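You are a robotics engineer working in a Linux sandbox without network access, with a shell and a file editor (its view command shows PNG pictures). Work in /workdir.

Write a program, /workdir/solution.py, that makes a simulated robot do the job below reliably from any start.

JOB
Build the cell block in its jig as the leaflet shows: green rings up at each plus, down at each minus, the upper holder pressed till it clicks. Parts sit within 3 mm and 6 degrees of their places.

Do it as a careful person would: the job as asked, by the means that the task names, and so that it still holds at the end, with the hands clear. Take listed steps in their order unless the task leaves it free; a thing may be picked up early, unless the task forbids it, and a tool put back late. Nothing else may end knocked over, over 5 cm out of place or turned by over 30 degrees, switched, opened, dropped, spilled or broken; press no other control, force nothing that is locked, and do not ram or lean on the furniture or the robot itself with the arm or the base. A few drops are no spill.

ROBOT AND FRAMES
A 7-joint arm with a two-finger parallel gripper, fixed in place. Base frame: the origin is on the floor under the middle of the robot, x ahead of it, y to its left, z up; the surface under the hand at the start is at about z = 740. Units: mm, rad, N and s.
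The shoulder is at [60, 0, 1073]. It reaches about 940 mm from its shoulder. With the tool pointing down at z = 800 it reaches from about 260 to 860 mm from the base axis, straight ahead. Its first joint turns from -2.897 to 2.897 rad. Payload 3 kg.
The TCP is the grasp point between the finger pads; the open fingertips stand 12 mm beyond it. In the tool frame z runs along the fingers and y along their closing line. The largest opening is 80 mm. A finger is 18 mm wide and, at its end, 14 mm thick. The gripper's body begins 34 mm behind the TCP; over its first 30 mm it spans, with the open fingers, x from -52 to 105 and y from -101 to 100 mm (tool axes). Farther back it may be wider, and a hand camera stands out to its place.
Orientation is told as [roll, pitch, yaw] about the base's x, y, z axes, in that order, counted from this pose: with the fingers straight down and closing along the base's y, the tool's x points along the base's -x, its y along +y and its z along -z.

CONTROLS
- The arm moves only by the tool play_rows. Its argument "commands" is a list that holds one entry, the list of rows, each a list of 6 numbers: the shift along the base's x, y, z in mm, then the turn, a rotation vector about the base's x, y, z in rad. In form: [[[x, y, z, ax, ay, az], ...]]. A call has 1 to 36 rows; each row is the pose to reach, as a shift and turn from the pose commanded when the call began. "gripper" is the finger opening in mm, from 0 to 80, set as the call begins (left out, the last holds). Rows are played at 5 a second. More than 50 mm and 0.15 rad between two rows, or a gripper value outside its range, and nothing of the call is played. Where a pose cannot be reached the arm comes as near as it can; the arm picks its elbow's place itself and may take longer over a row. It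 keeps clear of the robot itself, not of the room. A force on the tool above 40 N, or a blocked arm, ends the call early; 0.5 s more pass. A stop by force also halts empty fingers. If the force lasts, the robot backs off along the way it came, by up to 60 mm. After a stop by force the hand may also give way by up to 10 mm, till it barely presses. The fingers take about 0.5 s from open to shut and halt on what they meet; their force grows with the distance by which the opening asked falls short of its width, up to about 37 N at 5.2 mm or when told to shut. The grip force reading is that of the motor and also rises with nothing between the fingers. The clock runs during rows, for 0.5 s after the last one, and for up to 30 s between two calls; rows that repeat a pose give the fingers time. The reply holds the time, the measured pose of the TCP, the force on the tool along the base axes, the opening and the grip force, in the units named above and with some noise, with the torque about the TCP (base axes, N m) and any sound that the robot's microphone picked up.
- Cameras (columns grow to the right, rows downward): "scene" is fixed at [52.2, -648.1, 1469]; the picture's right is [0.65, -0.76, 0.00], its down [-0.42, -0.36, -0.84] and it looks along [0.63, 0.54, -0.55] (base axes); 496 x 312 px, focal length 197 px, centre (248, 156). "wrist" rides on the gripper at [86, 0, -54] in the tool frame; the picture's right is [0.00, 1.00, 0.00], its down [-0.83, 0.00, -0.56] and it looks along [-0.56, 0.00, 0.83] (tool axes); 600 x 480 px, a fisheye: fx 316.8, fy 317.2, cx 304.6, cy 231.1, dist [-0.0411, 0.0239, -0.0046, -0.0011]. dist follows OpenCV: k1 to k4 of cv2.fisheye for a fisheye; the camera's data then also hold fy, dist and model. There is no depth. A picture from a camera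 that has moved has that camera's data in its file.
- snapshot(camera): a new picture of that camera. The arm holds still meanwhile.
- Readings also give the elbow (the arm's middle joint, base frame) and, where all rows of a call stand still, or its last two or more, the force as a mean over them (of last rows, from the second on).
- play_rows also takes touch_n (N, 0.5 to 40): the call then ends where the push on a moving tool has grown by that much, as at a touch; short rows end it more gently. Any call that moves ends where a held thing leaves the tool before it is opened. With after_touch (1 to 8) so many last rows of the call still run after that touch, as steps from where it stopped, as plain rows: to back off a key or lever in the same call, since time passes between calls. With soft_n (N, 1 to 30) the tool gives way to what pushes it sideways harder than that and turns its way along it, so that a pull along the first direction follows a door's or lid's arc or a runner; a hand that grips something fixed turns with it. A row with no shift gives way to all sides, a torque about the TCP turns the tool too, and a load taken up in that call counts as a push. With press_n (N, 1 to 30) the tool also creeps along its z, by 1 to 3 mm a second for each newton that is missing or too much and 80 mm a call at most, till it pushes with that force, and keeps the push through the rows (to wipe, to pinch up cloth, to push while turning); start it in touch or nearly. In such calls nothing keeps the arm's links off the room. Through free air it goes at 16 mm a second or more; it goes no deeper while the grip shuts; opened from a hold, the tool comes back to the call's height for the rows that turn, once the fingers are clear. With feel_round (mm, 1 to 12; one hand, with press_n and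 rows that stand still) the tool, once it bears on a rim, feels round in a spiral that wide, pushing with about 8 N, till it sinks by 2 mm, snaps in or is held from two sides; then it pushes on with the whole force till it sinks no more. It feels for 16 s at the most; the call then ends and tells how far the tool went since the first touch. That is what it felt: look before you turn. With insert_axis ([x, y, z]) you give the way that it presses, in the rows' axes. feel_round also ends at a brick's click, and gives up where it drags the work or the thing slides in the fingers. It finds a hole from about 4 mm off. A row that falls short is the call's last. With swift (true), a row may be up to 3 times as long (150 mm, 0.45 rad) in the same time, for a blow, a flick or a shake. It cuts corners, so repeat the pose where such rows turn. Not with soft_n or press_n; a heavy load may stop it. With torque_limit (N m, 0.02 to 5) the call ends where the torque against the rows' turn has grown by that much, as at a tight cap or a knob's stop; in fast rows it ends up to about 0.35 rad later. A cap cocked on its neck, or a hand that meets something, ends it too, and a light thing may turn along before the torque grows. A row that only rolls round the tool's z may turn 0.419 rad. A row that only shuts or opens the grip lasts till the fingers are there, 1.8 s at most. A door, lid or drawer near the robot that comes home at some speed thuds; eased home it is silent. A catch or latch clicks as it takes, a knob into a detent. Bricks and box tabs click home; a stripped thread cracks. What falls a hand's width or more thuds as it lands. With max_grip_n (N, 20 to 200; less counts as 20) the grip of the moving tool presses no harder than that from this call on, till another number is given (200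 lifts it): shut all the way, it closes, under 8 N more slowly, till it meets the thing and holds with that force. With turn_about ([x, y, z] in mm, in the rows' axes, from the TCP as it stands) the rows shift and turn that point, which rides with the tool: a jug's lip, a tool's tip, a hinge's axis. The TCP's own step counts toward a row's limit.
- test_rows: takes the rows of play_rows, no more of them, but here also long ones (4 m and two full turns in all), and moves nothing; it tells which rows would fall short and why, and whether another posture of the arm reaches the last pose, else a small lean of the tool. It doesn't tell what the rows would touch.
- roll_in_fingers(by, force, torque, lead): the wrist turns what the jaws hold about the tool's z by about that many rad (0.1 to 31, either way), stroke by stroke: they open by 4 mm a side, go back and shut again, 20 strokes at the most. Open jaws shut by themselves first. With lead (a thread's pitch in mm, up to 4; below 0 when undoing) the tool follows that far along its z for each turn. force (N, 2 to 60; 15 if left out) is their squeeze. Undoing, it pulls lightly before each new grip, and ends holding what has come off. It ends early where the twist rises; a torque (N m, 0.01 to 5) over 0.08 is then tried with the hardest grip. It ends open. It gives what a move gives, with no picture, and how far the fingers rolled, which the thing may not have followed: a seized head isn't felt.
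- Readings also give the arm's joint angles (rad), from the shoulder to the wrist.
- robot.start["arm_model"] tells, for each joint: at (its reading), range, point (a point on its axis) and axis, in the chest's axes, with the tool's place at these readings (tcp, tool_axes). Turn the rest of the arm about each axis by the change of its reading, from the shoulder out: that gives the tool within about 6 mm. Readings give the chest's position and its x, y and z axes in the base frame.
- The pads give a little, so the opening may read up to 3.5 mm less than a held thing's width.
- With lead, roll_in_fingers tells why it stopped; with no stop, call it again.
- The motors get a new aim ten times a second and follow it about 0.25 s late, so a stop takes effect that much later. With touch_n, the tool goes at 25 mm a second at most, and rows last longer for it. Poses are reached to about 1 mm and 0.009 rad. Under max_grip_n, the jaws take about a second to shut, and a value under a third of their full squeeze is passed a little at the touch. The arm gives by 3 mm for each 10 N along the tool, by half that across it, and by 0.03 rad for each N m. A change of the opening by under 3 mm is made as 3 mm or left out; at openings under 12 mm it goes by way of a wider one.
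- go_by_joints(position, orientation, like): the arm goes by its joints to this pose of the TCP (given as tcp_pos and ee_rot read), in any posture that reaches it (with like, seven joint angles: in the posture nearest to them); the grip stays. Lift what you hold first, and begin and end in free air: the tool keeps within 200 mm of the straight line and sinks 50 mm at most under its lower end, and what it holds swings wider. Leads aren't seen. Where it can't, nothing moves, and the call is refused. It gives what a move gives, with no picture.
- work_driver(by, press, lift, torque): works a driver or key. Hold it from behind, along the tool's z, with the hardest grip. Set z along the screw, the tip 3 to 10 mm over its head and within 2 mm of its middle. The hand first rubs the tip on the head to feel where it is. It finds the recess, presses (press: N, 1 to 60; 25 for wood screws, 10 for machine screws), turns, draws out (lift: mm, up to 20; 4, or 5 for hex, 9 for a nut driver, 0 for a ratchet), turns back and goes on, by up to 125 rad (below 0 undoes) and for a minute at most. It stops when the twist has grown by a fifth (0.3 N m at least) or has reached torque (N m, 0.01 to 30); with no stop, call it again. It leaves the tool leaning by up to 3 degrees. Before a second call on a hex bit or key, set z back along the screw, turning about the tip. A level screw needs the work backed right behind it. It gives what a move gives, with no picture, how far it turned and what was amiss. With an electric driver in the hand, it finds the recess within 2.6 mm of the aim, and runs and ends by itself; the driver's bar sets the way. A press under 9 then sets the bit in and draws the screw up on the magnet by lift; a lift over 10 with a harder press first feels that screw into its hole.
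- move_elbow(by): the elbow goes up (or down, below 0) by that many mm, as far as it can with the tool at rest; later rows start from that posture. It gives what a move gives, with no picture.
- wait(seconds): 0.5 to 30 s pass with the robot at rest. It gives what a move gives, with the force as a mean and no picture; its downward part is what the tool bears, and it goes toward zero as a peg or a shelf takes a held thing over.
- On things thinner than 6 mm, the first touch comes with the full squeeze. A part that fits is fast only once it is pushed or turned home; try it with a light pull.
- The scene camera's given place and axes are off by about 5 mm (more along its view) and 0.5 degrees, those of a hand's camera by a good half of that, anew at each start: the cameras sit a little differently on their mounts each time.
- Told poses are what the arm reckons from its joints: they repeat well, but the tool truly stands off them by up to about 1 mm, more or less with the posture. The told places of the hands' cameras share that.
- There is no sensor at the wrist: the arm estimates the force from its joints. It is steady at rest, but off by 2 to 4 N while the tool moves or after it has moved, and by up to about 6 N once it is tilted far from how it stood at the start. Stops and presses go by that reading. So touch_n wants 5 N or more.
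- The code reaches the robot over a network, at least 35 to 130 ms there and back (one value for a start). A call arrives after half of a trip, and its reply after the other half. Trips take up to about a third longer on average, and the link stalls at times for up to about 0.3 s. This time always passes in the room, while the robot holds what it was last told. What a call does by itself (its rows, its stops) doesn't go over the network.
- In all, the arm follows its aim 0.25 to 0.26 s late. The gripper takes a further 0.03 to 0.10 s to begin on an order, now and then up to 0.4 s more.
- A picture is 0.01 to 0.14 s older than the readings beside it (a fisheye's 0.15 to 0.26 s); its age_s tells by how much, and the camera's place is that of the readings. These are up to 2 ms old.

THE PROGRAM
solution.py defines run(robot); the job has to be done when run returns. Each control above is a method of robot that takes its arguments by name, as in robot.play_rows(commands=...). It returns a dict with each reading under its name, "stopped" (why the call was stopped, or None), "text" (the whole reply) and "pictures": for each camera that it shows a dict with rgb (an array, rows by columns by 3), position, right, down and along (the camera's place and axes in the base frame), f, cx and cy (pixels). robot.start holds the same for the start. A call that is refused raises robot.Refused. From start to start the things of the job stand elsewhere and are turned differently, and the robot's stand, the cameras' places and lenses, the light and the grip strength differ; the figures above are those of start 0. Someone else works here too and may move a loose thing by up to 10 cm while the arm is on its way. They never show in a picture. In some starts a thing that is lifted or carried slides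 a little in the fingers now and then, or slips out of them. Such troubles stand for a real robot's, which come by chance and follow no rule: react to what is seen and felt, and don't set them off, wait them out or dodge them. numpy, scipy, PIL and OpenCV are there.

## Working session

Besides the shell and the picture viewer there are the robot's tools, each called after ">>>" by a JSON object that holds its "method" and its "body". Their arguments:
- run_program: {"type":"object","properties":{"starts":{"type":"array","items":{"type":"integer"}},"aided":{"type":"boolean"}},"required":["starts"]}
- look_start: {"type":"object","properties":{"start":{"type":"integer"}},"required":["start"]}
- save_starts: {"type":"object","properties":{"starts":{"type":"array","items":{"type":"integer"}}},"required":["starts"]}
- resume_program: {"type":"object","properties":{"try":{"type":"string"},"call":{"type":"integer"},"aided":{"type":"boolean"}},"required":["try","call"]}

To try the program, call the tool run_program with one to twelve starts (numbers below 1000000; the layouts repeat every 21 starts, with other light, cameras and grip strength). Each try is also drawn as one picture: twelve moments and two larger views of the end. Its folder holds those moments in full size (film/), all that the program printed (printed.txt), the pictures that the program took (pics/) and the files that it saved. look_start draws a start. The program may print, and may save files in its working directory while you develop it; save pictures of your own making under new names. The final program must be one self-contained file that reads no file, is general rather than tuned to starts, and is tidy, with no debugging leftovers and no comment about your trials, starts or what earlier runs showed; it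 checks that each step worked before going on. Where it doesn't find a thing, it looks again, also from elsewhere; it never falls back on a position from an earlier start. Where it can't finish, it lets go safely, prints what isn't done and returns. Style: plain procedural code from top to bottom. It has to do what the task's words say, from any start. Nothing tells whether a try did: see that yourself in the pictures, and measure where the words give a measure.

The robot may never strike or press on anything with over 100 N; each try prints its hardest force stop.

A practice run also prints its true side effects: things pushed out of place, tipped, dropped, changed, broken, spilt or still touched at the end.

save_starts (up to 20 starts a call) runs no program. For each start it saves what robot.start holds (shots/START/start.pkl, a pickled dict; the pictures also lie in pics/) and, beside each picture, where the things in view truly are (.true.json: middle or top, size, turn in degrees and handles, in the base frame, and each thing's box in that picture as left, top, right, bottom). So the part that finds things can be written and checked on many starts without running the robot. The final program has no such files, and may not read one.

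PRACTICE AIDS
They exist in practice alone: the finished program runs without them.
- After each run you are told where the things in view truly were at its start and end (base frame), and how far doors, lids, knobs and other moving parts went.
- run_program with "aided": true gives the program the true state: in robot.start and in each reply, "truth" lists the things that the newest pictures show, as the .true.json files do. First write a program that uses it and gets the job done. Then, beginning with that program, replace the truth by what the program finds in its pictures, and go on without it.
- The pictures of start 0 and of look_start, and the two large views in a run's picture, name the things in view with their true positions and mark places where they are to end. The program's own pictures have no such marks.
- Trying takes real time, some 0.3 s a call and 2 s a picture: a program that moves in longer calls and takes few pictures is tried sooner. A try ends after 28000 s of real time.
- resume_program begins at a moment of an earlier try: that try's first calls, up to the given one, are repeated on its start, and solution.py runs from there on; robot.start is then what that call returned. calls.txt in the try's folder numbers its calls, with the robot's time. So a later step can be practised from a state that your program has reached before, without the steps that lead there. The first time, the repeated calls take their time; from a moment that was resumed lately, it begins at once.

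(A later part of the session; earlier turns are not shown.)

```bash
cd /workdir && cat src/g_plan.py
```

```text
# ---------------------------------------------------------------- choosing a grasp

def cloud(kind):
    """Points that fill a thing's shape."""
    clouds = S.setdefault('clouds', {})
    if kind not in clouds:
        points = []
        for part in SHAPES[kind]:
            low, high = np.r_[part['outline'].min(0), part['z'][0]], np.r_[part['outline'].max(0), part['z'][1]]
            axes = [np.linspace(a, b, int((b - a) / 9) + 2) for a, b in zip(low, high)]
            grid = np.stack(np.meshgrid(*axes), -1).reshape(-1, 3)
            edges = part['edges'][:, 0]
            points += [grid[(grid @ part['normals'].T <= part['offsets'] + 0.01).all(1)],
                       edges[(edges[:, 2] > high[2] - 0.01) | (np.arange(len(edges)) % 5 == 0)]]
        clouds[kind] = np.vstack(points)
    return clouds[kind]


def obstacles(middle, *without):
    points = np.vstack([move(item['pose'], cloud(item['kind'])) for item in S['things']
                        if not any(item is other for other in without)])
    return points[np.linalg.norm(points[:, :2] - middle[:2], axis=1) < 330]


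def clearance(T, opening, points):
    """The least distance of fingers, hand, camera and wrist from these points and from the bench."""
    y = opening / 2
    boxes = np.array([[(-9, y, -3), (9, y + 14, 12)], [(-10, y, -34), (10, y + 22, -3)],
                      [(-52, -101, -260), (52, 101, -34)], [(52, -35, -120), (105, 35, -34)]], float)
    wrist = 88 * unit(move(inv(T), SHOULDER) * (1, 1, 0)) - (0, 0, 207)
    up = np.array([T[2, 0], -abs(T[2, 1]), T[2, 2]])
    lowest = T[2, 3] + np.minimum(boxes[:, 0] * up, boxes[:, 1] * up).sum(1).min()
    p = move(inv(T), points[points[:, 2] > lowest - 12])
    gaps = [np.linalg.norm(p - wrist, axis=1).min(initial=82) - 70]
    p[:, 1] = abs(p[:, 1])
    gaps += [np.linalg.norm(np.maximum(np.maximum(low - p, p - high), 0), axis=1).min(initial=12) for low, high in boxes]
    return min(*gaps, 4 * (lowest - TABLE))


def grasp(item, point, yaw, tilt, width, room=12, cost=0.0, drop=0.0, roll=0.0, twist=0.0):
    """A way to hold a thing: the tool at a point, tilted about the fingers' closing line.

    `drop` is how far over its seat the thing has to be let go. With `roll` or `twist` the fingers
    stand askew to the thing, and swing it round by that much as they close.
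    """
    T = tool_pose(point, yaw) @ pose(rotation=turn('y', tilt))
    return {'grip': inv(T) @ item['pose'], 'width': width, 'widest': width + 2 + abs(roll) / 4, 'drop': drop,
            'opening': min(80, width + room + (abs(roll) + abs(twist)) / 2),
            'skew': inv(T) @ turned(T, turn('ZXZ', [yaw + twist, roll, -yaw]), T[:3, 3]),
            'cost': cost + abs(tilt) / 2 + abs(twist) + 2 * abs(roll)}


def tool_on(item, hold):
    """Where the tool has to be for this grasp."""
    return item['pose'] @ inv(hold['grip']) @ hold['skew']


def either_way(largest, steps=(0, 7, 14, 22, 30, 37, 43, 50)):
    return sorted({side * angle for angle in steps for side in BOTH if angle <= largest})


def cell_grasps(cell, roughly):
    middle, axis = cell['pose'][:3, 3], cell['pose'][:3, 2]
    if end_up(cell):
        top, yaws = middle + 35 * end_up(cell) * axis, range(0, 360, 15)
        return ([grasp(cell, top - (0, 0, depth), yaw, tilt, 21, cost=8 - depth, roll=roll)
                 for depth in (8, 0) for yaw in yaws for tilt in either_way(50 if roughly else 30)
                 for roll in either_way(32 * roughly, (0, 12, 24, 32))]
                + [grasp(cell, top + (0, 0, 3.5), yaw, 0, 21, cost=25 + 70 * roughly, drop=8.5) for yaw in yaws])
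    along = np.degrees(np.arctan2(axis[1], axis[0]))
    across = [grasp(cell, middle + x * axis + (0, 0, 6 + abs(tilt) / 30 + high), along + a, tilt, 21,
                    cost=abs(x) / 10 + 3 * high, twist=twist)
              for x in (0, 30, -30) for a in (0, 180) for tilt in either_way(43) for high in (0, 3.5)
              for twist in either_way(30, (0, 15, 30))]
    return across + [grasp(cell, middle + (0, 0, 6 + abs(tilt) / 30), along + a, tilt, 70, cost=15)
                     for a in (90, 270) for tilt in either_way(43)]


def grasps(item, roughly=False):
    """Ways to hold a thing for building it in or, `roughly`, just for bringing it nearer."""
    kind, standing = item['kind'], end_up(item)
    if kind == 'cell':
        return cell_grasps(item, roughly)
    # The grips are worked out on a level copy at the origin; they hold for the thing however it lies.
    copy = thing(kind, pose(rotation=turn('x', 0 if standing == 1 or kind == 'plate' else 90)))
    if kind == 'lower holder' and not standing:
        return [grasp(copy, (x, -along, 7), yaw, tilt, 8.7, 16, abs(along - 40) / 4)
                for x in (78, -78) for along in (28, 40, 50) for yaw in (90, 270) for tilt in either_way(43)]
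    if kind == 'lower holder':
        return [grasp(copy, (x, 0, 74.5 + abs(tilt) / 12), yaw, tilt, 4.6, 18)
                for x in (80, -80) for yaw in (90, 270) for tilt in either_way(43 if roughly else 14)]
    if kind == 'upper holder':
        by_a_tab = [grasp(copy, (x, 0, 15 + abs(tilt) / 12 + abs(roll) / 4), yaw, tilt, 14, cost=30, roll=roll, twist=twist)
                    for x in (84, -84) for yaw in (0, 180) for tilt in either_way(37)
                    for roll in either_way(16, (0, 8, 16)) for twist in either_way(20, (0, 20)) if roughly]
        return by_a_tab + [grasp(copy, (x, 0, 14.5 + abs(tilt) / 15), yaw, tilt, 59.5, cost=abs(x) / 3)
                           for x in either_way(62 * roughly, (0, 24.5, 49, 62)) for yaw in (0, 180)
                           for tilt in either_way(37 if roughly else 22)]
    if kind == 'caddy':
        return [grasp(copy, (x, 0, 23), yaw, tilt, 74) for x in (46, -46) for yaw in (0, 180) for tilt in either_way(50)]
    if kind == 'plate':
        return [grasp(copy, (0, 0, 15 + abs(tilt) / 12), yaw, tilt, 14 if yaw % 180 else 0.6, 16, yaw % 180 / 6,
                      twist=twist)
                for yaw in range(0, 360, 90 if roughly else 180) for tilt in either_way(43 if roughly else 30)
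                for twist in either_way(30 * (roughly and yaw % 180 == 0), (0, 15, 30))]
    if not standing:
        return [grasp(copy, (x, -33, high + min(3, abs(tilt) / 6)), yaw, tilt, 65.8, 14,
                      abs(x) / 4 + abs(tilt) + 2 * abs(twist) + 2 * high, twist=twist)
                for x in either_way(60, (0, 20, 40, 60)) for yaw in (0, 180) for tilt in either_way(37)
                for twist in either_way(12, (0, 12)) for high in (11, 13)]
    if not roughly:
        return [grasp(copy, (0, 0, 67), yaw, 0, 1.6, 18, drop=16) for yaw in (0, 180)]
    return [grasp(copy, (x, 0, 66 + abs(tilt) / 12), yaw, tilt, 1.6, 18, abs(x) / 6 + 2 * abs(twist), twist=twist)
            for x in either_way(70, (0, 25, 50, 70)) for yaw in (0, 180) for tilt in either_way(50)
            for twist in either_way(25, (0, 7, 14, 20, 25))]


def rating(T, opening, points):
    """What it costs to put the hand at T; infinite where it cannot go."""
    angles = angles_of(T)
    wrist, sideways = angles[0] - bearing(T[:3, 3]), angles[1:] @ unit(T[:2, 3] - SHOULDER[:2])
    reach = min(reach_left(T), reach_left(above(T)))
    if T[2, 2] > -0.6 or abs(wrist - 45) > min(150, 165 - abs(sideways)) or reach < 3:
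        return np.inf
    gap = clearance(T, opening, points)
    return np.inf if gap < 1.2 else 40 / gap + abs(wrist - 30) / 60 + 6 * max(0, 8 - reach)


def best_seat(hold, seats, points):
    """Of the poses that a held thing may end in, the one that suits the hand best: (cost, pose)."""
    return min(((rating(raised(seat, hold['drop'] + 1.5) @ inv(hold['grip']), hold['width'] + 6, points), seat)
                for seat in seats), key=lambda option: option[0])


def times_tried(T):
    """How often the hand has gone for a thing at this place, and from this side."""
    steps = [as_step(inv(T) @ earlier) for earlier in S['tried']]
    return sum(np.linalg.norm(step[:3]) < 15 and np.linalg.norm(step[3:]) < 10 for step in steps)


def choose_grasp(item, seats, options, ignoring=()):
    """The best grasp that serves both for picking a thing up and for setting it on one of the seats."""
    here, there = obstacles(item['pose'][:3, 3], item, *ignoring), obstacles(seats[0][:3, 3], item)
    everything = np.vstack([here, move(item['pose'], cloud(item['kind']))])
    best, choice = np.inf, None
    for hold in sorted(options, key=lambda hold: hold['cost']):
        if hold['cost'] + 6 > best:
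            break
        T = tool_on(item, hold)
        cost = hold['cost'] + rating(T, hold['opening'], here)
        way_in = [T] + [raised(backed(T, 45), z) for z in (0, 15, 30, 45, 60)]
        if (cost + 3 < best and reach_left(above(way_in[1])) > 2
                and all(reach_left(U) > 2 and clearance(U, hold['opening'], everything) > 1.2 for U in way_in)):
            cost += best_seat(hold, seats, there)[0] + 8 * times_tried(T)
            if cost < best:
                best, choice = cost, hold
    return choice


def choose_drag(item, distance=90):
    """Where the shut fingers, set on a thing, begin a drag into the open that sweeps up nothing else, and its shift."""
    body = move(item['pose'], cloud(item['kind']))
    middle, footprint = body.mean(0), cKDTree(body[:, :2])
    others = obstacles(middle, item)
    spots = [middle, middle + 0.6 * (min(body, key=radius) - middle)]
    spots = [np.r_[spot[:2], body[footprint.query_ball_point(spot[:2], 10), 2].max(initial=TABLE)] for spot in spots]
    options = []
    for way in (turn('z', heading)[:, 0] for heading in range(0, 360, 10)):
        gaps = np.array([footprint.query((others - s * way)[:, :2])[0] for s in np.linspace(0, distance, 6)])
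        swept = ((gaps[0] > 9) & (gaps.min(0) < 6) | (gaps[-1] < 6)).sum()
        cost = swept - gaps[-1].min(initial=40) + abs(radius(middle + distance * way) - 600) / 5
        options += [(cost + abs(tilt) / 3 + 25 * k, way,
                     tool_pose(spot + (0, 0, abs(tilt) / 6), yaw) @ pose(rotation=turn('y', tilt)))
                    for k, spot in enumerate(spots) for yaw in range(0, 360, 30)
                    for tilt in either_way(45, (0, 15, 30, 45)) if cost < 120]
    for _, way, T in sorted(options, key=lambda option: option[0]):
        path = [pose(s * way) @ backed(T, 12) for s in np.linspace(0, distance, 5)]
        if all(rating(U, 0, others) < 20 for U in path + [raised(path[0], 20)]):
            return path[0], distance * way
    return None, None


def choose_tipping(plate):
    """The path on which the shut fingers swing an upturned plate's raised edge up and over its lowest one."""
    low, _, _, high = sorted(move(plate['pose'], [(22.5, 0, 0), (-22.5, 0, 0), (0, 27, 0), (0, -27, 0)]), key=lambda p: p[2])
    length, way, out = np.linalg.norm(high - low), unit((low - high) * (1, 1, 0)), unit((high - SHOULDER) * (1, 1, 0))
    angles = np.linspace(np.arcsin((high - low)[2] / length), 2.0, 20)
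    arc = low + length * (np.outer(np.sin(angles), (0, 0, 1)) - np.outer(np.cos(angles), way))
    others, heading = obstacles(high, plate), np.degrees(np.arctan2(way[1], way[0]))
    for outward, under, yaw in product((0, 15, -15, 30, 40), (20, 0, -15), (0, 180)):
        T = tool_pose((0, 0, 0), heading + yaw, np.cross(outward * out + under * way, (0, 0, 1))[:2])
        # The fingers rise a little faster than the edge, so that their friction lifts it.
        path = [pose(p) @ T @ pose((-9 * np.sign(T[:3, 0] @ way), 0, z)) for p, z in zip(arc, np.linspace(5, -3, 20))]
        path = leg(pose(-10 * way) @ path[0], path[0], 3) + path
        if all(rating(U, 0, others) < 20 for U in path[::4] + [backed(path[0], 45)]):
            return path
    return None


def rake_poses(item, caddy, overlap, shift):
    """Poses in which a caddy, sloping away from the robot, overlaps a thing's top and can be drawn back by `shift`."""
    body = move(item['pose'], cloud(item['kind']))
    top = np.r_[body[body[:, 2] > body[:, 2].max() - 3, :2].mean(0), body[:, 2].max()]
    others = cKDTree(obstacles(top, item, caddy))
    poses = [flat(*top, bearing(top) + heading) @ pose(rotation=turn('y', slope)) @ flat(overlap - 66, aside, 0, yaw)
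             for heading in (0, -15, 15) for slope in (12, 20) for aside in (0, -25, 25) for yaw in (0, 180)]
    steps = np.vstack([np.linspace((0, 0, 0), end, 6) for end in (shift, (0, 0, 120))])
    return [T for T in poses if move(T, cloud('caddy'))[:, 2].min() > TABLE + 1
            and others.query(move(T, cloud('caddy')) + steps[:, None])[0].min() > 8]


def choose_rake(item, shift):
    """The emptiest caddy that reaches over a thing, the grasp for it and the poses in which it does."""
    for caddy, overlap in product(sorted(known('caddy'), key=lambda caddy: len(cells_in(caddy))), (45, 35, 25, 15, 5)):
        seats = rake_poses(item, caddy, overlap, shift)
        hold = choose_grasp(caddy, seats, grasps(caddy), cells_in(caddy)) if seats and end_up(caddy) == 1 else None
        if hold is not None:
            return caddy, hold, seats
    raise Trouble(f"the {item['kind']} is out of reach")
```

```bash
cd /workdir && cat src/h_hand.py
```

```text
# ---------------------------------------------------------------- picking and placing

# For each kind, heights over its seat: where it hovers for a last look, and where it may first touch.
HOVER = {'lower holder': 30, 'cell': 85, 'board': 90, 'upper holder': 35, 'plate': 30}
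ENTRY = {'lower holder': 8, 'cell': 13.5, 'board': 70.5, 'upper holder': 10, 'plate': 3}


def locate(item, views):
    """Measure a thing where it is expected."""
    T, share = refit_loose(item, views)
    debug('locate', item['kind'], T[:3, 3] - item['pose'][:3, 3], round(share, 2))
    if share < 0.4:
        raise Trouble(f"the {item['kind']} is not where it was")
    item['pose'] = T


def locate_from_above(item, views):
    """Edge-on the board looks like the mat, so from above it can only be followed by its stand."""
    if item['kind'] != 'board' or not end_up(item):
        locate(item, views)
    elif in_its_stand(item):
        offset = inv(S['stand']['pose']) @ item['pose']
        locate(S['stand'], views)
        item['pose'] = S['stand']['pose'] @ offset


def ring_shows(cell, views):
    """Whether the upper end of a standing cell has the green ring."""
    circle = [(x, y, 35 * end_up(cell)) for x, y in disc(7.5)['outline']]
    return colour_share(views, move(cell['pose'], circle), RING) > 0.4


def pick(item, hold):
    """Take two last looks at a thing, come at it along the fingers and grip it."""
    T = tool_on(item, hold)
    S['tried'].append(T)
    yaw, *lean = angles_of(T)
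    over, ready, points = within_reach(facing(T[:3, 3], yaw, 150, 8, lean)), backed(T, 45), obstacles(T[:3, 3])
    while over[2, 3] < CRUISE and any(clearance(U, hold['opening'], points) < 10
                                      for U in leg(over, raised(ready, over[2, 3] - ready[2, 3]), 15) + [over]):
        over = raised(over, 15)
    views = [look_from(over, gripper=float(hold['opening']))]
    locate_from_above(item, views)
    ready = backed(tool_on(item, hold), 45)
    glide(raised(ready, max(0, over[2, 3] - ready[2, 3])), ready, pace=20)
    views.append(look())
    locate_from_above(item, views[1:])
    locate_from_above(item, views)
    if item['kind'] == 'cell' and end_up(item) == (-1 if ring_shows(item, views) else 1):
        raise Trouble('the cell stands the other way up')
    T = tool_on(item, hold)
    glide(backed(T, 25), touch_n=12)
    settle(backed(T, 25), 0.4)
    if item['kind'] == 'board' and not end_up(item):
        push_down(backed(T, -4), 6)
        S['aim'] = S['tool']
    else:
        glide(T, pace=5, touch_n=12)
    close_on(item, hold)


def close_on(item, hold):
    """Shut the fingers. They centre and square the thing, so only errors along their faces remain."""
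    error = as_step(inv(tool_on(item, hold)) @ S['tool'])
    grip = inv(nudge(error * (1, 0, 1, 0, 1, 0))) @ hold['grip']
    width = fingers(0)
    debug('pick', item['kind'], error, 'width', width, S['reading']['gripper_force'])
    if not max(0.2, hold['width'] - 4) < width < hold['widest']:
        raise Trouble(f"the fingers missed the {item['kind']}")
    S['held'] = item
    item.update(hold=hold, grip=grip, pose=S['tool'] @ grip)


def lift():
    glide(raised(S['aim'], 25), pace=8)


def over_the_block(item, view):
    """The board's lit edge is as pale as the mat; over the jig, though, any green will do for it."""
    if item['kind'] != 'board':
        return view
    return dict(view, label=np.where(view['label'] == MAT, PCB, view['label']))


def board_overhang(board, view, height):
    """How much farther toward the camera than expected the held board's green runs, at this height on it."""
    grip, x = board['grip'], np.arange(40, 105, 0.25)
    lines = [[(np.sign(grip[0, 0]) * u, v, height) for u in x] for v in np.arange(-4.5, 4.6, 0.5)]
    pixels = project(move(inv(camera_of(view)) @ view['tool'] @ grip, lines)).astype(np.float32)
    r, g, b = cv2.split(cv2.remap(view['rgb'], pixels, None, cv2.INTER_LINEAR))
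    green = ((g - np.maximum(r, b)) / (g + 20)).max(0) > 0.12
    return x[np.cumsum(green - 0.7).argmax()] - 76.9


def measure_board(board, view):
    """Edge-on, the held board shows just how it stands sideways and where it ends; tells whether it hangs true."""
    grip = board['grip']
    board['pose'] = view['tool'] @ grip
    T, share = fit(board, [over_the_block(board, view)], [0, 1, 0, 0.25, 0, 0.25], nearby(board), (5, 3, 2), inv(grip))
    board['grip'] = inv(view['tool']) @ T
    overhang = board_overhang(board, view, 0)
    debug('board', as_step(board['grip'] @ inv(grip)), round(share, 2), 'overhang', overhang)
    board['grip'] = pose((np.clip(overhang, -8, 8), 0, 0)) @ board['grip']
    return abs(overhang) < 2.5


def measure_grip(item, view):
    """Find how the held thing sits in the fingers: as it was gripped, unless it has clearly slid or swung."""
    item['pose'] = view['tool'] @ item['grip']
    pivot, others, view = inv(item['grip']), nearby(item), over_the_block(item, view)
    trials = [(0, 0, [0.2, 1, 0, 0.6, 0.2, 0.6], 0.0), (0, 0, [0.4, 1, 2, 0.6, 5, 0.6], 0.06)]
    trials += [(slide, swing, [0.4, 1, 3, 0.6, 5, 0.6], 0.12)
               for slide, swing in [(4 * k, 0) for k in range(5)] + [(0, a) for a in (-16, -8, 8, 16)]]
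    fits = []
    for slide, swing, spread, penalty in trials:
        start = raised(view['tool'] @ pose(rotation=turn('y', swing)) @ item['grip'], -slide)
        T, share = fit(thing(item['kind'], start), [view], spread, others, (10, 6, 3, 2) if penalty else (5, 3, 2), pivot)
        fits.append((share - penalty, T))
    share, T = max(fits, key=lambda result: result[0])
    debug('grip', as_step(inv(view['tool']) @ T @ pivot), [round(float(f[0]), 2) for f in fits])
    if share < 0.3:
        raise Trouble(f"the {item['kind']} is not in the fingers as it should be")
    item['pose'], item['grip'] = T, inv(view['tool']) @ T


def measure_base(base, view):
    """Where the view shows the thing that is built on. Its place is noted; its height is known and stays."""
    cells = known('cell', placed=True) if base['kind'] == 'lower holder' else []
    # The upper holder hides all but one end of the block and the jig, which does not tell how they are turned.
    hidden = S['held'] is not None and S['held']['kind'] == 'upper holder'
    T, share = refit(base, [view], 1.0, 0.5, (6, 4, 3, 2), cells + [S['jig']] * hidden, may_turn=not hidden)
    debug('base', as_step(inv(base['pose']) @ T), round(share, 2))
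    if share < 0.3:
        raise Trouble(f"the {base['kind']} is not where it was")
    if not hidden:
        change = levelled(T, base['pose'][2, 3]) @ inv(base['pose'])
        for member in [base] + cells:
            member['pose'] = change @ member['pose']
    return T


def push_down(goal, force, pace=2):
    """Go down toward a pose until the push reaches this force; returns the height that is left."""
    follow(leg(S['aim'], goal, pace) + [goal] * 2, touch_n=force)
    return S['tool'][2, 3] - goal[2, 3]


def thread_board(board, goal):
    """Enter the board between the posts: one corner, that against its post, then the other. Tells whether both are in."""
    grip = board['grip']
    side, seat = np.sign(grip[0, 0]), raised(goal, -board['hold']['drop']) @ grip

    def held_at(shift, height, tilt):
        tipped = turned(np.eye(4), turn('y', side * tilt), np.array([side * 77, 0, 0]))
        return seat @ pose((side * shift, 0, height)) @ tipped @ inv(grip)

    glide(held_at(-2, 73.5, 3), held_at(-2, 65.5, 3), pace=1.5)
    for shift in (1.4, 2.4, 3.4):
        glide(held_at(shift, 65.5, 3), held_at(shift, 65.5, 1.5), held_at(shift, 65, 0), held_at(0, 64, 0), pace=1.5)
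        debug('threaded', shift, as_step(inv(S['aim']) @ S['tool']), S['reading']['contact_force'])
        if S['tool'][2, 3] < S['aim'][2, 3] + 2:
            return True
    return False


def ease_on(goal):
    """Push the upper holder onto the cells, going along wherever its lead-ins steer it; tells whether it is on."""
    for _ in range(4):
        left = push_down(raised(goal, -2), 14) - 2
        debug('down', as_step(inv(goal) @ S['tool']), S['reading']['contact_force'])
        if not 5.5 < left < 8.2:
            break
        goal = pose((S['tool'] - goal)[:3, 3] * (1.2, 1.2, 0)) @ goal
        glide(raised(goal, left + 1.5))
    return left < 7


def lower(item, goal, slack):
    """Lower a held thing into its seat; tells whether it is in, or for a shallow seat within `slack` of that."""
    kind = item['kind']
    if kind == 'upper holder':
        return ease_on(goal)
    if kind == 'board' and not thread_board(item, goal):
        return False
    left = push_down(raised(goal, -1), 9) - 1
    debug('down', as_step(inv(goal) @ S['tool']), S['reading']['contact_force'])
    if kind == 'board':
        overhang = board_overhang(item, look(), 54)
        debug('overhang', overhang)
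        return left < 4 and abs(overhang) < 4
    # Feeling round would swing a cell that is held by its very end, and with a plate it would drag the block.
    if item['hold']['drop'] or kind == 'plate':
        return left < slack
    if left > 4:
        follow([S['aim']] * 4, press_n=9, feel_round=3, insert_axis=[0, 0, -1])
        S['aim'] = S['tool']
        debug('felt', as_step(inv(goal) @ S['tool']), [l for l in S['reading']['text'].split('\n') if 'touch' in l])
    return S['tool'][2, 3] < goal[2, 3] + 4


def let_go():
    """Open the fingers a little and draw them off."""
    item, S['held'] = S['held'], None
    fingers(max(item.pop('hold')['width'] + 6, 12))
    lift()


def hover_over(item, base, seats):
    """Carry the held thing over the one of its seats (poses on the thing `base`) that suits the hand best."""
    _, seat = best_seat(item['hold'], [base['pose'] @ seat for seat in seats], obstacles(base['pose'][:3, 3], item))
    travel(raised(seat, HOVER[item['kind']]) @ inv(item['grip']))
    return inv(base['pose']) @ seat


def insert(item, base, seats):
    """Line the held thing up with its seat by sight, and lower it in; where it catches, try a little to the side."""
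    kind, seat = item['kind'], hover_over(item, base, seats)
    for k, aside in enumerate(((0, 0), (0, 0), (0, -0.9), (0, 0.9), (-0.9, 0), (0.9, 0),
                               (-0.8, -0.8), (0.8, 0.8), (-0.8, 0.8), (0.8, -0.8))):
        view = look()
        if kind != 'board':
            measure_grip(item, view)
        elif not measure_board(item, view):
            regrip_board(item)
            seat = hover_over(item, base, seats)
            continue
        under = measure_base(base, view)
        if kind in ('upper holder', 'plate'):
            # The play of the layers adds up, so the upper ones keep toward the middle of the jig.
            under = under @ pose((0, np.clip(move(inv(under), S['jig']['pose'][:3, 3])[1] / 2, -0.8, 0.8), 0))
        T = under @ pose((*aside, 0)) @ seat @ inv(item['grip'])
        glide(raised(T, HOVER[kind]), pace=12)
        if not follow(leg(S['aim'], raised(T, ENTRY[kind] + 3), 5), touch_n=12):
            settle(raised(T, ENTRY[kind] + 3))
            debug('settled', as_step(inv(raised(T, ENTRY[kind] + 3)) @ S['tool']), S['reading']['contact_force'])
            if lower(item, raised(T, item['hold']['drop']), min(1.2 + 0.25 * k, 2.3)):
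                item['pose'] = base['pose'] @ seat
                return
        glide(raised(S['aim'], T[2, 3] + HOVER[kind] - S['aim'][2, 3]), pace=8)
    raise Trouble(f'the {kind} would not go in')


def land(item, seats, force=8):
    """Carry the held thing to one of these poses on the mat, and lower it till it bears."""
    cost, seat = best_seat(dict(item['hold'], drop=0), seats, obstacles(seats[0][:3, 3], item))
    if cost == np.inf:
        raise Trouble(f"there is no way to put the {item['kind']} down")
    travel(raised(seat, 40) @ inv(item['grip']))
    if item['kind'] == 'cell':
        measure_grip(item, look())
    T = seat @ inv(item['grip'])
    glide(raised(T, 40), pace=12, touch_n=12)
    if not follow(leg(S['aim'], raised(T, 15), 5), touch_n=12):
        settle(raised(T, 15), 0.4)
    push_down(raised(T, -force / 4), force, 1.5)
    debug('landed', as_step(inv(T) @ S['tool']), S['reading']['contact_force'])
    if np.linalg.norm((S['tool'] - T)[:3, 3]) > 14:
        raise Trouble(f"the {item['kind']} could not be put down")
    item['pose'] = seat


def across_the_block():
    """The poses in which the board lies flat on the cells and juts out over an end of the block."""
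    block = known('lower holder', placed=True)[0]['pose']
    return [block @ flat(0, 0, 0, yaw) @ flat(37, 0, 75.5, 90) @ pose(rotation=turn('x', 90)) for yaw in (0, 180)]


def take_by_its_faces(board):
    """Lay the board, pinched by its edges, across the block; then scoop it up from the side by its upper edge."""
    land(board, across_the_block())
    let_go()
    glide(raised(S['aim'], 50))
    locate(board, [look()])
    board['pose'] = board['pose'] @ pose(rotation=turn('x', -25))
    hold = min((grasp(thing('board', np.eye(4)), (0, 0, 58), yaw, 0, 1.6) for yaw in (0, 180)),
               key=lambda hold: abs(angles_of(tool_on(board, hold))[0] - 45))
    T = tool_on(board, hold)
    travel(backed(T, 45), gripper=70.0)
    settle(S['aim'], 0.5)
    glide(T, pace=5, touch_n=12)
    for opening in (55, 40, 25, 12):
        fingers(opening)
    close_on(board, hold)
    lift()


def regrip_board(board):
    """Stand the held board on the mat, which squares it, and take it anew: from straight above, by its middle."""
    land(board, on_the_mat(board, 1), 12)
    hold = max(grasps(board), key=lambda hold: tool_on(board, hold)[:3, 1] @ S['aim'][:3, 1])
    fingers(12)
    S['held'] = None
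    glide(tool_on(board, hold), pace=8)
    settle(tool_on(board, hold), 0.4)
    close_on(board, hold)
    lift()


def on_the_mat(item, sign):
    """The poses in which a thing can be left at a free spot; `sign` tells which end is up, or is 0 to lay it down."""
    tilts, roll = [90 - 90 * sign], 0 if sign else np.degrees(np.arctan2(*item['pose'][2, :2]))
    if item['kind'] == 'cell' and end_up(item) and not sign:
        # A standing cell cannot be laid flat, but from this slant it falls over.
        tilts = [90 - 50 * end_up(item)]
    if item['kind'] == 'lower holder' and not end_up(item):
        # On its side the holder leans on its posts; it rights itself once it is most of the way up.
        tilts = [15, 30] if sign else [111]
    rests = [pose(rotation=turn('XZ', [tilt, roll])) for tilt in tilts]
    x, y, z = free_spot(item)
    return [flat(x, y, z - move(rest, cloud(item['kind']))[:, 2].min(), yaw) @ rest
            for rest in rests for yaw in range(0, 360, 15)]


def rake_in(item):
    """Draw a thing from beyond the fingers' reach with an empty caddy, and put the caddy back."""
    middle = item['pose'][:3, 3]
    shift = polar(min(radius(middle) - 60, 820), bearing(middle), middle[2]) - middle
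    caddy, hold, seats = choose_rake(item, shift)
    home = levelled(caddy['pose'], TABLE)
    for cell in cells_in(caddy):
        move_aside(cell, on_the_mat(cell, end_up(cell)))
    debug('rake', item['kind'], desc(item['pose']), desc(tool_on(caddy, hold)), len(seats))
    pick(caddy, hold)
    lift()
    try:
        land(caddy, seats)
        debug('raking', desc(caddy['pose']), desc(S['tool']), look() and S['reading']['contact_force'])
        follow(leg(S['aim'], pose(shift) @ S['aim'], 4))
        debug('raked', desc(S['tool']), look() and S['reading']['contact_force'])
    finally:
        if S['held'] is caddy:
            lift()
            land(caddy, [home])
            let_go()


def drag_into_the_open(item):
    """The last resort for a thing that cannot be gripped where it lies. The bench has to be surveyed anew after it."""
    T, shift = (None, None) if item['kind'] == 'cell' and end_up(item) else choose_drag(item)
    if T is None and radius(item['pose'][:3, 3]) > 840:
        rake_in(item)
        raise Trouble(f"the {item['kind']} was out of reach and has been raked in")
    if T is None:
        raise Trouble(f"there is no way to get at the {item['kind']}")
    debug('drag', item['kind'], desc(T), shift)
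    travel(raised(T, 45), gripper=0.0)
    push_down(raised(T, -6), 6, 5)
    debug('touch', desc(S['tool']), S['reading']['contact_force'])
    follow(leg(S['aim'], pose(shift) @ S['aim'], 5), press_n=6, insert_axis=[0, 0, -1])
    debug('dragged', desc(S['tool']), S['reading']['contact_force'])
    S['aim'] = S['tool']
    raise Trouble(f"the {item['kind']} could not be gripped and has been dragged into the open")


def tip_over(plate):
    """Push an upturned plate over onto its face."""
    locate(plate, look_round(plate['pose'][:3, 3]))
    path = choose_tipping(plate)
    if path is None:
        drag_into_the_open(plate)
    debug('tip', desc(plate['pose']), desc(path[0]), desc(path[-1]))
    travel(backed(path[0], 45), gripper=0.0)
    glide(path[0], pace=5, touch_n=12)
    follow(path + [path[-1]] * 3, touch_n=12)
    debug('tipped', desc(S['tool']), look() and S['reading']['contact_force'])
    raise Trouble('a plate was the wrong way up and has been tipped over')


def parts_in_the_way(item, seats):
    """The loose parts that have to go before the hand can get at a thing."""
    parts = [part for kind in PARTS if kind != 'board' for part in known(kind, placed=False) if part is not item]
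    parts.sort(key=lambda part: np.linalg.norm(part['pose'][:3, 3] - item['pose'][:3, 3]))
    for count in range(6):
        hold = choose_grasp(item, seats, grasps(item, roughly=True), parts[:count])
        if hold is not None:
            return [part for part in parts[:count]
                    if clearance(tool_on(item, hold), hold['opening'], move(part['pose'], cloud(part['kind']))) < 2]
    return []


def move_aside(item, seats):
    hold = choose_grasp(item, seats, grasps(item, roughly=True))
    if hold is None:
        drag_into_the_open(item)
    debug('nearer', item['kind'], item['pose'][:3, 3], angles_of(tool_on(item, hold)), as_step(hold['skew'])[3:], seats[0][:3, 3])
    pick(item, hold)
    lift()
    land(item, seats)
    let_go()


def make_room(item, sign):
    for part in parts_in_the_way(item, on_the_mat(item, sign)):
        move_aside(part, on_the_mat(part, end_up(part)))


def bring_nearer(item, sign):
    """Move a thing that is too far off, hemmed in, lying or upside down to where it can be gripped properly."""
    if item['kind'] == 'plate' and item['pose'][2, 2] < 0:
        tip_over(item)
    if end_up(item) == -sign:
        make_room(item, 0)
        move_aside(item, on_the_mat(item, 0))
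        raise Trouble(f"a {item['kind']} was the wrong way up and has been tipped over")
    lying = end_up(item) == 0 and item['kind'] != 'plate'
    if lying and choose_grasp(item, on_the_mat(item, sign), grasps(item, roughly=True)) is None:
        make_room(item, 0)
        # The hand can stand a thing up best when the end that has to go up points away from the robot.
        move_aside(item, [T for T in on_the_mat(item, 0) if sign * T[:2, 2] @ unit(T[:2, 3] - SHOULDER[:2]) > 0.3])
    make_room(item, sign)
    move_aside(item, on_the_mat(item, sign))
    if item['kind'] == 'lower holder':
        item['pose'] = levelled(item['pose'], TABLE)
```

```bash
cd /workdir && cat src/i_job.py; cat dev/hook.py dev/main.py dev/m_one.py dev/m_forget.py dev/fn.sh dev/ld.py dev/t99.py
```

```text
# ---------------------------------------------------------------- the job

def leaflet_steps(signs):
    """What is built in, in order: a name, the kind of part, what it goes on, its poses there, and a cell's sign."""
    steps = [('lower holder', 'lower holder', 'jig', [flat(0, 0, 1.8, yaw) for yaw in (0, 180)], 1)]
    for sign, mark in ((1, 'plus'), (-1, 'minus')):
        steps += [(f'{mark} cell in the {row} row, column {column + 1}', 'cell', 'lower holder',
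                   [flat(COLUMNS[column], v, 36.9, yaw) @ pose(rotation=turn('x', 90 - 90 * sign))
                    for yaw in range(0, 360, 15)], sign)
                  for row, v in (('far', 17.5), ('near', -17.5)) for column in range(6) if signs[column] == sign]
    steps += [('board', 'board', 'lower holder', [flat(0, 0, 2, yaw) for yaw in (0, 180)], 1),
              ('upper holder', 'upper holder', 'lower holder', [flat(0, 0, 62.6, yaw) for yaw in (0, 180)], 1)]
    return steps + [(f'nickel plate {k + 1}', 'plate', 'upper holder', [flat(u, 0, 11.7, yaw) for yaw in (0, 180)], 1)
                    for k, u in enumerate(POCKETS)]


def inspect_board(board):
    """Look at one face of the board from two sides, and measure its upper edge and its stand."""
    middle = move(board['pose'], (0, 0, 25))
    yaw = bearing(middle) + wrap(yaw_of(board['pose']) + 90 - bearing(middle), 180)
    views = [look_from(within_reach(facing(middle, yaw + side, 230, 35))) for side in (-30, 30)]
    locate(board, views)
    height = TABLE + 7.5 * (board['pose'][2, 3] > TABLE + 4)
    if in_its_stand(board):
        fits = [refit(thing('stand', board['pose'] @ pose((u, 0, -7.5))), views, reaches=(12, 6, 3, 2))
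                for u in (0, -15, 15, -30, 30)]
        S['stand']['pose'], _ = max(fits, key=lambda result: result[1])
    T, _ = fit(board, views, [2, 2, 0.3, 1.5, 0, 1], nearby(board), (5, 3, 2))
    debug('inspect', as_step(inv(board['pose']) @ T), as_step(inv(T) @ S['stand']['pose']))
    board['pose'] = levelled(T @ pose((0, 0, 60)), height)


def choose_part(kind, seats, sign):
    """A loose part for these seats and the grasp for it. The farthest part that will do goes first."""
    parts = sorted(known(kind, placed=False), key=lambda item: -radius(item['pose'][:3, 3]))
    if not parts:
        raise Trouble(f'no {kind} was found')
    for item in parts:
        if end_up(item) == sign:
            if kind == 'board':
                inspect_board(item)
            hold = choose_grasp(item, seats, grasps(item))
            if hold is not None:
                return item, hold
    # A cell that stands the other way up is turned over only if it is not needed as it is.
    spare = [item for item in parts if end_up(item) != -sign or kind == 'plate'
             or kind == 'cell' and sum(end_up(other) == -sign for other in known(kind)) > PARTS[kind] / 2]
    if not spare:
        raise Trouble(f'no {kind} for this place was found')
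    item = min(spare, key=lambda item: (-sign * end_up(item), radius(item['pose'][:3, 3])))
    if kind != 'board':
        bring_nearer(item, sign)
        return None, None
    hold = choose_grasp(item, on_the_mat(item, 1) if end_up(item) else across_the_block(), grasps(item, roughly=True))
    propped = abs(item['pose'][2, 1]) < 0.975
    if not end_up(item) and (hold is None or propped and choose_drag(item)[0] is not None):
        drag_into_the_open(item)
    return item, hold


def clicked():
    return bool(S['heard'] & {'snap', 'click'})


def press_home(holder):
    """Press on the upper holder with the shut fingers, keeping it in the middle of the block, till it clicks.

    If it does not, its pose is left as it was seen, so that it can be taken off again.
    """
    glide(raised(S['aim'], 25))
    seen, share = refit(thing(holder['kind'], raised(holder['pose'], 4)), [look()], 2.0, 3.0)
    debug('resting', seen[:3, 3] - holder['pose'][:3, 3], round(share, 2))
    if share < 0.4:
        raise Trouble('the upper holder does not sit on the cells')
    if seen[2, 3] > holder['pose'][2, 3] + 8.5:
        holder['pose'] = seen
        return
    middle = tool_pose(move(holder['pose'], (0, 0, 23.7)), angles_of(S['aim'])[0])
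    T = pose((seen - holder['pose'])[:3, 3] * (1, 1, 0)) @ middle
    fingers(0)
    glide(raised(T, 10), pace=8, touch_n=12)
    settle(raised(T, 10), 0.4)
    rest = S['reading']['contact_force'][2]
    for height in range(3, -14, -2):
        stopped = follow([raised(T, height)] * 3)
        push = S['reading']['contact_force'][2] - rest
        debug('press', height, (S['tool'] - middle)[:3, 3], S['reading']['contact_force'])
        if stopped or clicked() or push > 30:
            break
        if push > 3:
            T = pose((middle - S['tool'])[:3, 3] * (0.7, 0.7, 0)) @ T
    for pace in (2, 5):
        if not clicked():
            glide(raised(T, 10))
            push_down(raised(T, -20), 38, pace)
            debug('hard press', (S['tool'] - middle)[:3, 3], S['reading']['contact_force'])
    glide(raised(middle, 15), pace=8)
    if not clicked():
        holder['pose'] = seen


def sits(item, views):
    """Whether the views show a thing where it belongs. If so, it counts as built in."""
    T, share = refit(item, [over_the_block(item, view) for view in views], rise=2.0)
    off = T[:3, 3] - item['pose'][:3, 3]
    debug('placed', off, as_step(inv(item['pose']) @ T)[3:], round(share, 2))
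    if share > 0.4 and np.linalg.norm(off[:2]) < 3 and abs(off[2]) < 4:
        item['placed'] = True
        if item['kind'].endswith('holder'):
            yaw = yaw_of(S['jig']['pose'])
            item['pose'] = flat(*T[:2, 3], item['pose'][2, 3], yaw + wrap(yaw_of(T) - yaw, 180))
    return 'placed' in item


def inspect_block(holder):
    """Look straight down on the block, and measure where it stands."""
    middle = np.r_[holder['pose'][:2, 3], TABLE + 82]
    yaw = bearing(middle) + 30 + wrap(yaw_of(holder['pose']) - bearing(middle) - 30, 180)
    view = look_from(facing(middle, yaw, 170, 25), gripper=80.0)
    measure_base(holder, view)
    S['jig']['pose'], _ = refit(S['jig'], [view], 1.0, 0.3, (5, 3, 2), may_turn=False)
    return view


def confirm(item, base):
    """Check by sight, if need be from several sides, that a thing sits where it was put."""
    glide(raised(S['aim'], 25))
    views, middle, seat = [look()], item['pose'][:3, 3], inv(base['pose']) @ item['pose']
    if sits(item, views):
        return
    views += [inspect_block(base)] + look_round(middle)
    item['pose'] = base['pose'] @ seat
    if not sits(item, views):
        raise Trouble(f"the {item['kind']} does not sit in its place")


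def build_in(kind, base_kind, seats, sign):
    base = known(base_kind, placed=True)[0]
    straighten_arm()
    if kind in ('upper holder', 'plate'):
        inspect_block(base)
    for _ in range(2):
        item, hold = choose_part(kind, [base['pose'] @ seat for seat in seats], sign)
        if hold is not None:
            break
    else:
        raise Trouble(f'the {kind} cannot be gripped')
    debug('PART', kind, item['pose'][:3, 3], angles_of(tool_on(item, hold)), inv(hold['grip'])[:3, 3])
    for _ in range(3):
        pick(item, hold)
        lift()
        if kind == 'board' and not end_up(item):
            take_by_its_faces(item)
        if kind == 'board' and not hold['drop']:
            regrip_board(item)
        S['heard'] = set()
        insert(item, base, seats)
        let_go()
        if kind == 'upper holder' and not clicked():
            press_home(item)
        if kind != 'upper holder' or clicked():
            return confirm(item, base)
        print('The upper holder has not clicked; it is taken off and set on again.')
    raise Trouble('the upper holder does not click')


def clear_hand():
    """After a step went wrong: put down what is still held, and raise the hand."""
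    item = S['held']
    if item is not None and S['reading']['opening'] > max(0.2, item['hold']['width'] - 4):
        try:
            glide(above(S['aim']), pace=12)
            item['pose'] = S['aim'] @ item['grip']
            land(item, on_the_mat(item, end_up(item)))
        except Trouble:
            if S['held'] is not None:
                push_down(raised(S['aim'], TABLE - S['aim'][2, 3]), 8, 5)
    S['held'] = None
    fingers(min(80, max(S['reading']['opening'] + 8, 14)))
    follow(leg(S['aim'], above(S['aim']), 12))
    follow(leg(S['aim'], tool_pose(polar(560, bearing(S['aim'][:3, 3]), 980), angles_of(S['aim'])[0]), 25))


def prepare(robot):
    """Find the jig, calibrate on it and survey the bench; returns the steps to do."""
    S.update(robot=robot, held=None, heard=set(), tried=[], surveys=-1)
    note(robot.start)
    S['aim'] = S['tool']
    learn_camera(robot.start['pictures']['wrist'], S['tool'])
    jig = S['jig'] = find_jig(make_view(robot.start['pictures']['wrist'], robot.start['opening']))
    straighten_arm()
    steps = leaflet_steps(read_marks(jig, calibrate(jig)))
    jig['placed'], S['things'] = True, [jig]
    take_stock()
    return steps


def look_in_seat(kind, base_kind, seats, sign):
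    """Look for a missing part in its seat, and tell whether it sits there. Elsewhere on the block it counts as loose."""
    item = thing(kind, known(base_kind, placed=True)[0]['pose'] @ seats[0])
    middle, block = item['pose'][:3, 3], S['jig']['pose'][:3, 3]
    S['things'] = [other for other in S['things']
                   if 'placed' in other or other['kind'] != kind or np.linalg.norm(other['pose'][:3, 3] - middle) > 10]
    if not missing(kind):
        return False
    views = look_round(middle)
    if kind != 'upper holder' and sits(item, views):
        S['things'].append(item)
        return True
    if kind == 'cell':
        add_cells_in_the_block(views)
    on_top = [(move(S['jig']['pose'], (u, 0, 85)), block[2] + 72) for u in (0, -60, 60)]
    for point, floor in [(middle + (0, 0, 8), move(item['pose'], cloud(kind))[:, 2].min())] + on_top:
        if missing(kind):
            add_stray(kind, views, point, floor)
    return False


def do_step(name, kind, *where):
    """Do one step; after a mishap, take stock anew and try again."""
    for attempt in range(12):
        try:
            if attempt:
                clear_hand()
                take_stock()
                if look_in_seat(kind, *where):
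                    return
                for cell in known('cell', placed=False):
                    if within(S['jig'], cell['pose'][:3, 3], (90, 40)):
                        move_aside(cell, on_the_mat(cell, end_up(cell)))
                debug(checkpoint('stock'))
            debug('STEP', name)
            return build_in(kind, *where)
        except (Trouble, S['robot'].Refused) as trouble:
            print(f'{name}: {trouble}')
    raise Trouble(f'gave up on the {name}')


def run(robot):
    steps = [('whole block',)]
    try:
        steps = prepare(robot)
        while steps:
            debug(checkpoint(steps=steps))
            do_step(*steps[0])
            steps.pop(0)
        print('The cell block is built.')
    except (Trouble, robot.Refused) as trouble:
        print(f'Stopped: {trouble}. Not done:', '; '.join(step[0] for step in steps))
    try:
        clear_hand()
    except (Trouble, robot.Refused) as trouble:
        print(f'The hand could not be cleared: {trouble}')

# ---- development hooks
import pickle, time, base64, zlib
LOG=[]; TR={}; CALLS=[0]; RESUME=None; OLD=False
_make_view=make_view
def make_view(picture, opening):
    v=_make_view(picture, opening); q=dict(picture); q['opening']=opening; q['call']=CALLS[0]
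    q['things']=pickle.loads(pickle.dumps(S.get('things',[]))); q.pop('truth',None); LOG.append(q); v['n']=len(LOG)-1
    return v
def debug(*a):
    if a[0] is not None: print(f'[{CALLS[0]} p{len(LOG)-1}]',*a)
class Proxy:
    def __init__(s,r): s.r=r
    def __getattr__(s,k):
        f=getattr(s.r,k)
        if k not in ('play_rows','snapshot','wait','go_by_joints','move_elbow','test_rows'): return f
        def g(**kw):
            r=f(**kw); CALLS[0]+=1
            for t in r.get('truth',[]): TR[(t['name'],tuple(t['centre']))]=t
            S['truth']=r.get('truth',S.get('truth'))
            snd={q:r[q] for q in r if 'sound' in q or 'heard' in q}
            if (r.get('stopped') and 'as much as was asked' not in r['stopped']) or any(snd.values()) or 'click' in r['text'] or 'thud' in r['text']: debug('>>',str(r['stopped'])[:60],snd,r['tcp_pos'])
            return r
        return g
def dump(**more):
    pickle.dump(dict(pics=LOG,truth=list(TR.values()),mount=S['mount'],lens=S['lens'],err=S['mount error'],things=S.get('things'),**more),open('log.pkl','wb'))
def checkpoint(tag='',steps=None):
    if steps is not None: S['steps']=steps
    open(f'state_{CALLS[0]}.pkl','wb').write(zlib.compress(pickle.dumps({k:v for k,v in S.items() if k not in('robot','rays','clouds','survey')}|{'survey':[dict(v,rgb=None) for v in S['survey']]}))); debug('CHECKPOINT',tag)
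def restore(robot):
    S.update(pickle.loads(zlib.decompress(base64.b64decode(RESUME[1])))); CALLS[0]=RESUME[0]
    if OLD: S['mount error']=as_step(S['mount']@nudge(S['mount error'])@inv(S['mount']))
    S['robot']=Proxy(robot); S['rays']=rays(np.dstack(np.meshgrid(np.arange(600),np.arange(480))).astype(float))
np.set_printoptions(precision=2,suppress=True,linewidth=170)
def desc(T):
    z=T[:3,2]; return f'[{T[0,3]:.2f} {T[1,3]:.2f} {T[2,3]:.2f} yaw {yaw_of(T):.2f} tilt {np.degrees(z[0]):.2f} {np.degrees(z[1]):.2f}]'
_run, _prepare = run, prepare
def prepare(robot):
    if RESUME:
        restore(robot); S.setdefault('heard',set()); S.setdefault('tried',[]); return S['steps']
    return _prepare(Proxy(robot))
def run(robot):
    import sys, io
    out=sys.stdout; log=open('full.txt','w')
    class Tee:
        def write(s,t):
            log.write(t); log.flush()
        def flush(s): pass
    sys.stdout=Tee()
    try: _run(robot); debug('END', S['reading']['t'])
    finally:
        sys.stdout=out; dump()
        lines=open('full.txt').read().split('\n')
        print('\n'.join(l[:150] for l in lines if l and not l.startswith(('[','chest','stopped in')))[-500:])
_run, _prepare = run, prepare
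def prepare(robot):
    if RESUME:
        restore(robot); S.setdefault('heard',set()); S.setdefault('tried',[]); return S['steps']
    return _prepare(Proxy(robot))
def run(robot):
    import sys, io
    out=sys.stdout; log=open('full.txt','w')
    class Tee:
        def write(s,t):
            log.write(t); log.flush()
        def flush(s): pass
    sys.stdout=Tee()
    try: _run(robot); debug('END', S['reading']['t'])
    finally:
        sys.stdout=out; dump()
        lines=open('full.txt').read().split('\n')
        print('\n'.join(l[:150] for l in lines if l and not l.startswith(('[','chest','stopped in')))[-500:])
NSTEPS=1
_prep1=prepare
def prepare(robot):
    return _prep1(robot)[:NSTEPS]
_run, _prepare = run, prepare
def prepare(robot):
    if RESUME:
        restore(robot); S.setdefault('heard',set()); S.setdefault('tried',[]); return S['steps']
    return _prepare(Proxy(robot))
def run(robot):
    import sys, io
    out=sys.stdout; log=open('full.txt','w')
    class Tee:
        def write(s,t):
            log.write(t); log.flush()
        def flush(s): pass
    sys.stdout=Tee()
    try: _run(robot); debug('END', S['reading']['t'])
    finally:
        sys.stdout=out; dump()
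        lines=open('full.txt').read().split('\n')
        print('\n'.join(l[:150] for l in lines if l and not l.startswith(('[','chest','stopped in')))[-500:])
NSTEPS=1
_prep1=prepare
def prepare(robot):
    return _prep1(robot)[:NSTEPS]
_prep2=prepare
def prepare(robot):
    steps=_prep2(robot); S['things']=[t for t in S['things'] if 'placed' in t or t['kind']!=steps[0][1]]
    return steps
mkat () 
{ 
    ( echo "SPOTS=$1";
    cat dev/at.py dev/main.py;
    echo "NSTEPS=$2";
    tail -3 dev/m_one.py ) > dev/m_at.py;
    python dev/mk.py dev/m_at.py $3 $4
}
import glob, pickle, sys, os
os.chdir('/workdir')
for f in sorted(glob.glob('/workdir/src/*.py')): exec(compile(open(f).read(), f, 'exec'), globals())
PAL={MAT:(60,110,60),PURPLE:(200,0,200),BLUE:(255,80,0),ORANGE:(0,140,255),YELLOW:(0,255,255),RED:(0,0,255),BLACK:(0,0,0),GREY:(200,200,200),PCB:(0,255,0),RING:(200,255,150),HIDDEN:(90,60,60)}
def paint(l):
    o=np.zeros(l.shape+(3,),np.uint8)
    for k,c in PAL.items(): o[l==k]=c
    return o
def tile(ims, cols, path='dev/a.png'):
    ims=[i if i.ndim==3 else np.dstack([i]*3) for i in ims]
    h = max(i.shape[0] for i in ims); w = max(i.shape[1] for i in ims)
    ims = [np.pad(i, ((0, h - i.shape[0]), (0, w - i.shape[1]), (0, 0))) for i in ims]
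    while len(ims) % cols: ims.append(np.zeros_like(ims[0]))
    cv2.imwrite(path, np.vstack([np.hstack(ims[i:i + cols]) for i in range(0, len(ims), cols)]))
import time, json
def startpic(s):
    d=pickle.load(open(f'shots/{s}/start.pkl','rb'))
    return d
def toolof(r): return pose(r['tcp_pos'], Rotation.from_euler('xyz', r['ee_rot']).as_matrix() @ FINGERS_DOWN)
def begin(s):
    d=startpic(s); learn_camera(d['pictures']['wrist'], toolof(d)); return d
TRUTH=pickle.load(open('dev/truth.pkl','rb'))
def overlay(view,items,others=(),sc=3,pad=15,g=.8,reach=2,crop=None):
    O=[outline(view,it,list(items)+list(others)) for it in items]
    uv=np.vstack([o[1] for o in O])
    if not len(uv): return np.zeros((5,5,3),np.uint8)
    x0,y0=np.maximum(uv.min(0)-pad,0).astype(int); x1,y1=np.minimum(uv.max(0)+pad,[600,480]).astype(int)
    if crop: x0,y0,x1,y1=crop
    im=(255*np.clip(view['rgb'][y0:y1,x0:x1,::-1]/255.,0,1)**g).astype(np.uint8)
    im=cv2.resize(im,None,fx=sc,fy=sc,interpolation=cv2.INTER_CUBIC)
    for P,px,n,c in O:
        if not len(P): continue
        out,ok=find_edges(view,px,n,c,reach)
        for (u,v),o,k in zip(px,out,ok):
            cv2.circle(im,(int(((u-x0+.5)*sc-.5)*16),int(((v-y0+.5)*sc-.5)*16)),16,(0,0,255) if k and abs(o)<.6 else (0,255,255) if k else (255,255,0),-1,cv2.LINE_AA,4)
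    return im
np.set_printoptions(precision=2,suppress=True,linewidth=170)
def survey_of(s,run='008'):
    begin(s); L,T=pickle.load(open(f'runs/{run}_start{s}/views.pkl','rb'))
    return [make_view(p,p.get('opening',80)) for t,p in L],T
def load(run):
    D=pickle.load(open(glob.glob(f'runs/{run}/log.pkl')[0],'rb')); S['lens']=D['lens']; S['mount']=D['mount']; S['mount error']=D['err']
    S['rays']=rays(np.dstack(np.meshgrid(np.arange(600),np.arange(480))).astype(float))
    return D
def views_of(D,idx=None):
    return [make_view(D['pics'][i],D['pics'][i]['opening']) for i in (range(len(D['pics'])) if idx is None else idx)]
def desc(T):
    z=T[:3,2]; return f'[{T[0,3]:.2f} {T[1,3]:.2f} {T[2,3]:.2f} yaw {yaw_of(T):.2f} tilt {np.degrees(z[0]):.2f} {np.degrees(z[1]):.2f}]'
def debug(*a): print(*a)
_load=load
def load(run):
    D=_load(run)
    if int(run[:3])<=23: S['mount error']=D['err']=as_step(S['mount']@nudge(D['err'])@inv(S['mount']))
    return D
def recal(D,spread=(0.1,0.05,0.1,.7,.7,.7)):
    V=views_of(D,range(1,6)); j=[t for t in D['things'] if t['kind']=='jig'][0]
    S['mount error']=np.r_[camera_shift(V),0,0,0]
    return fit(thing('jig',flat(*j['pose'][:2,3],748.2,yaw_of(j['pose']))),V,[8,8,.2,.15,.15,3],reaches=(8,5,3,2,2),mount_spread=np.array(spread))
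def raw(D,i):
    return np.clip(balance(D['pics'][i]['rgb'].astype(np.float32))[...,::-1],0,255).astype(np.uint8)
def closeup(D,idx,point,half=90,sc=2,n=1):
    V=views_of(D,idx); out=[]
    for v in best_views(V,np.array(point,float),n):
        u,w=project(move(inv(camera_of(v)),point)).astype(int); im=np.pad(np.clip(v['rgb'][...,::-1],0,255).astype(np.uint8),((half,half),(half,half),(0,0)))
        out.append(cv2.resize(im[w:w+2*half,u:u+2*half],None,fx=sc,fy=sc,interpolation=cv2.INTER_CUBIC))
    return out
def last(D,n=11): return range(len(D['pics'])-n,len(D['pics']))
exec(open('dev/ld.py').read())
import zlib,re
run='051_start85'; D=load(run)
L=open(f'runs/{run}/full.txt').read()
for c,p in re.findall(r'\[(\d+) p(\d+)\] CHECKPOINT stock',L):
    c,p=int(c),int(p)
    S.update(pickle.loads(zlib.decompress(open(f'runs/{run}/state_{c}.pkl','rb').read())))
    tools=np.array([v['tool'][:3,3] for v in S['survey']])
    idx=[i for i in range(max(0,p-16),p+1) if np.linalg.norm(tools-(camera_pose(D['pics'][i])@inv(S['mount']))[:3,3],axis=1).min()<.01]
    V=views_of(D,idx); survey=lambda j:V; look_round=lambda p:[]
    old=[desc(t['pose']) for t in known('plate',placed=False)]; t=time.time()
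    take_stock(); print(c,len(V),round(time.time()-t),'s')
    for t in known('plate',placed=False):
        P=choose_tipping(t) if t['pose'][2,2]<0 else None
        print('   ',desc(t['pose']),round(t['pose'][2,2],2),P and (desc(P[0]),desc(P[-1])))
```

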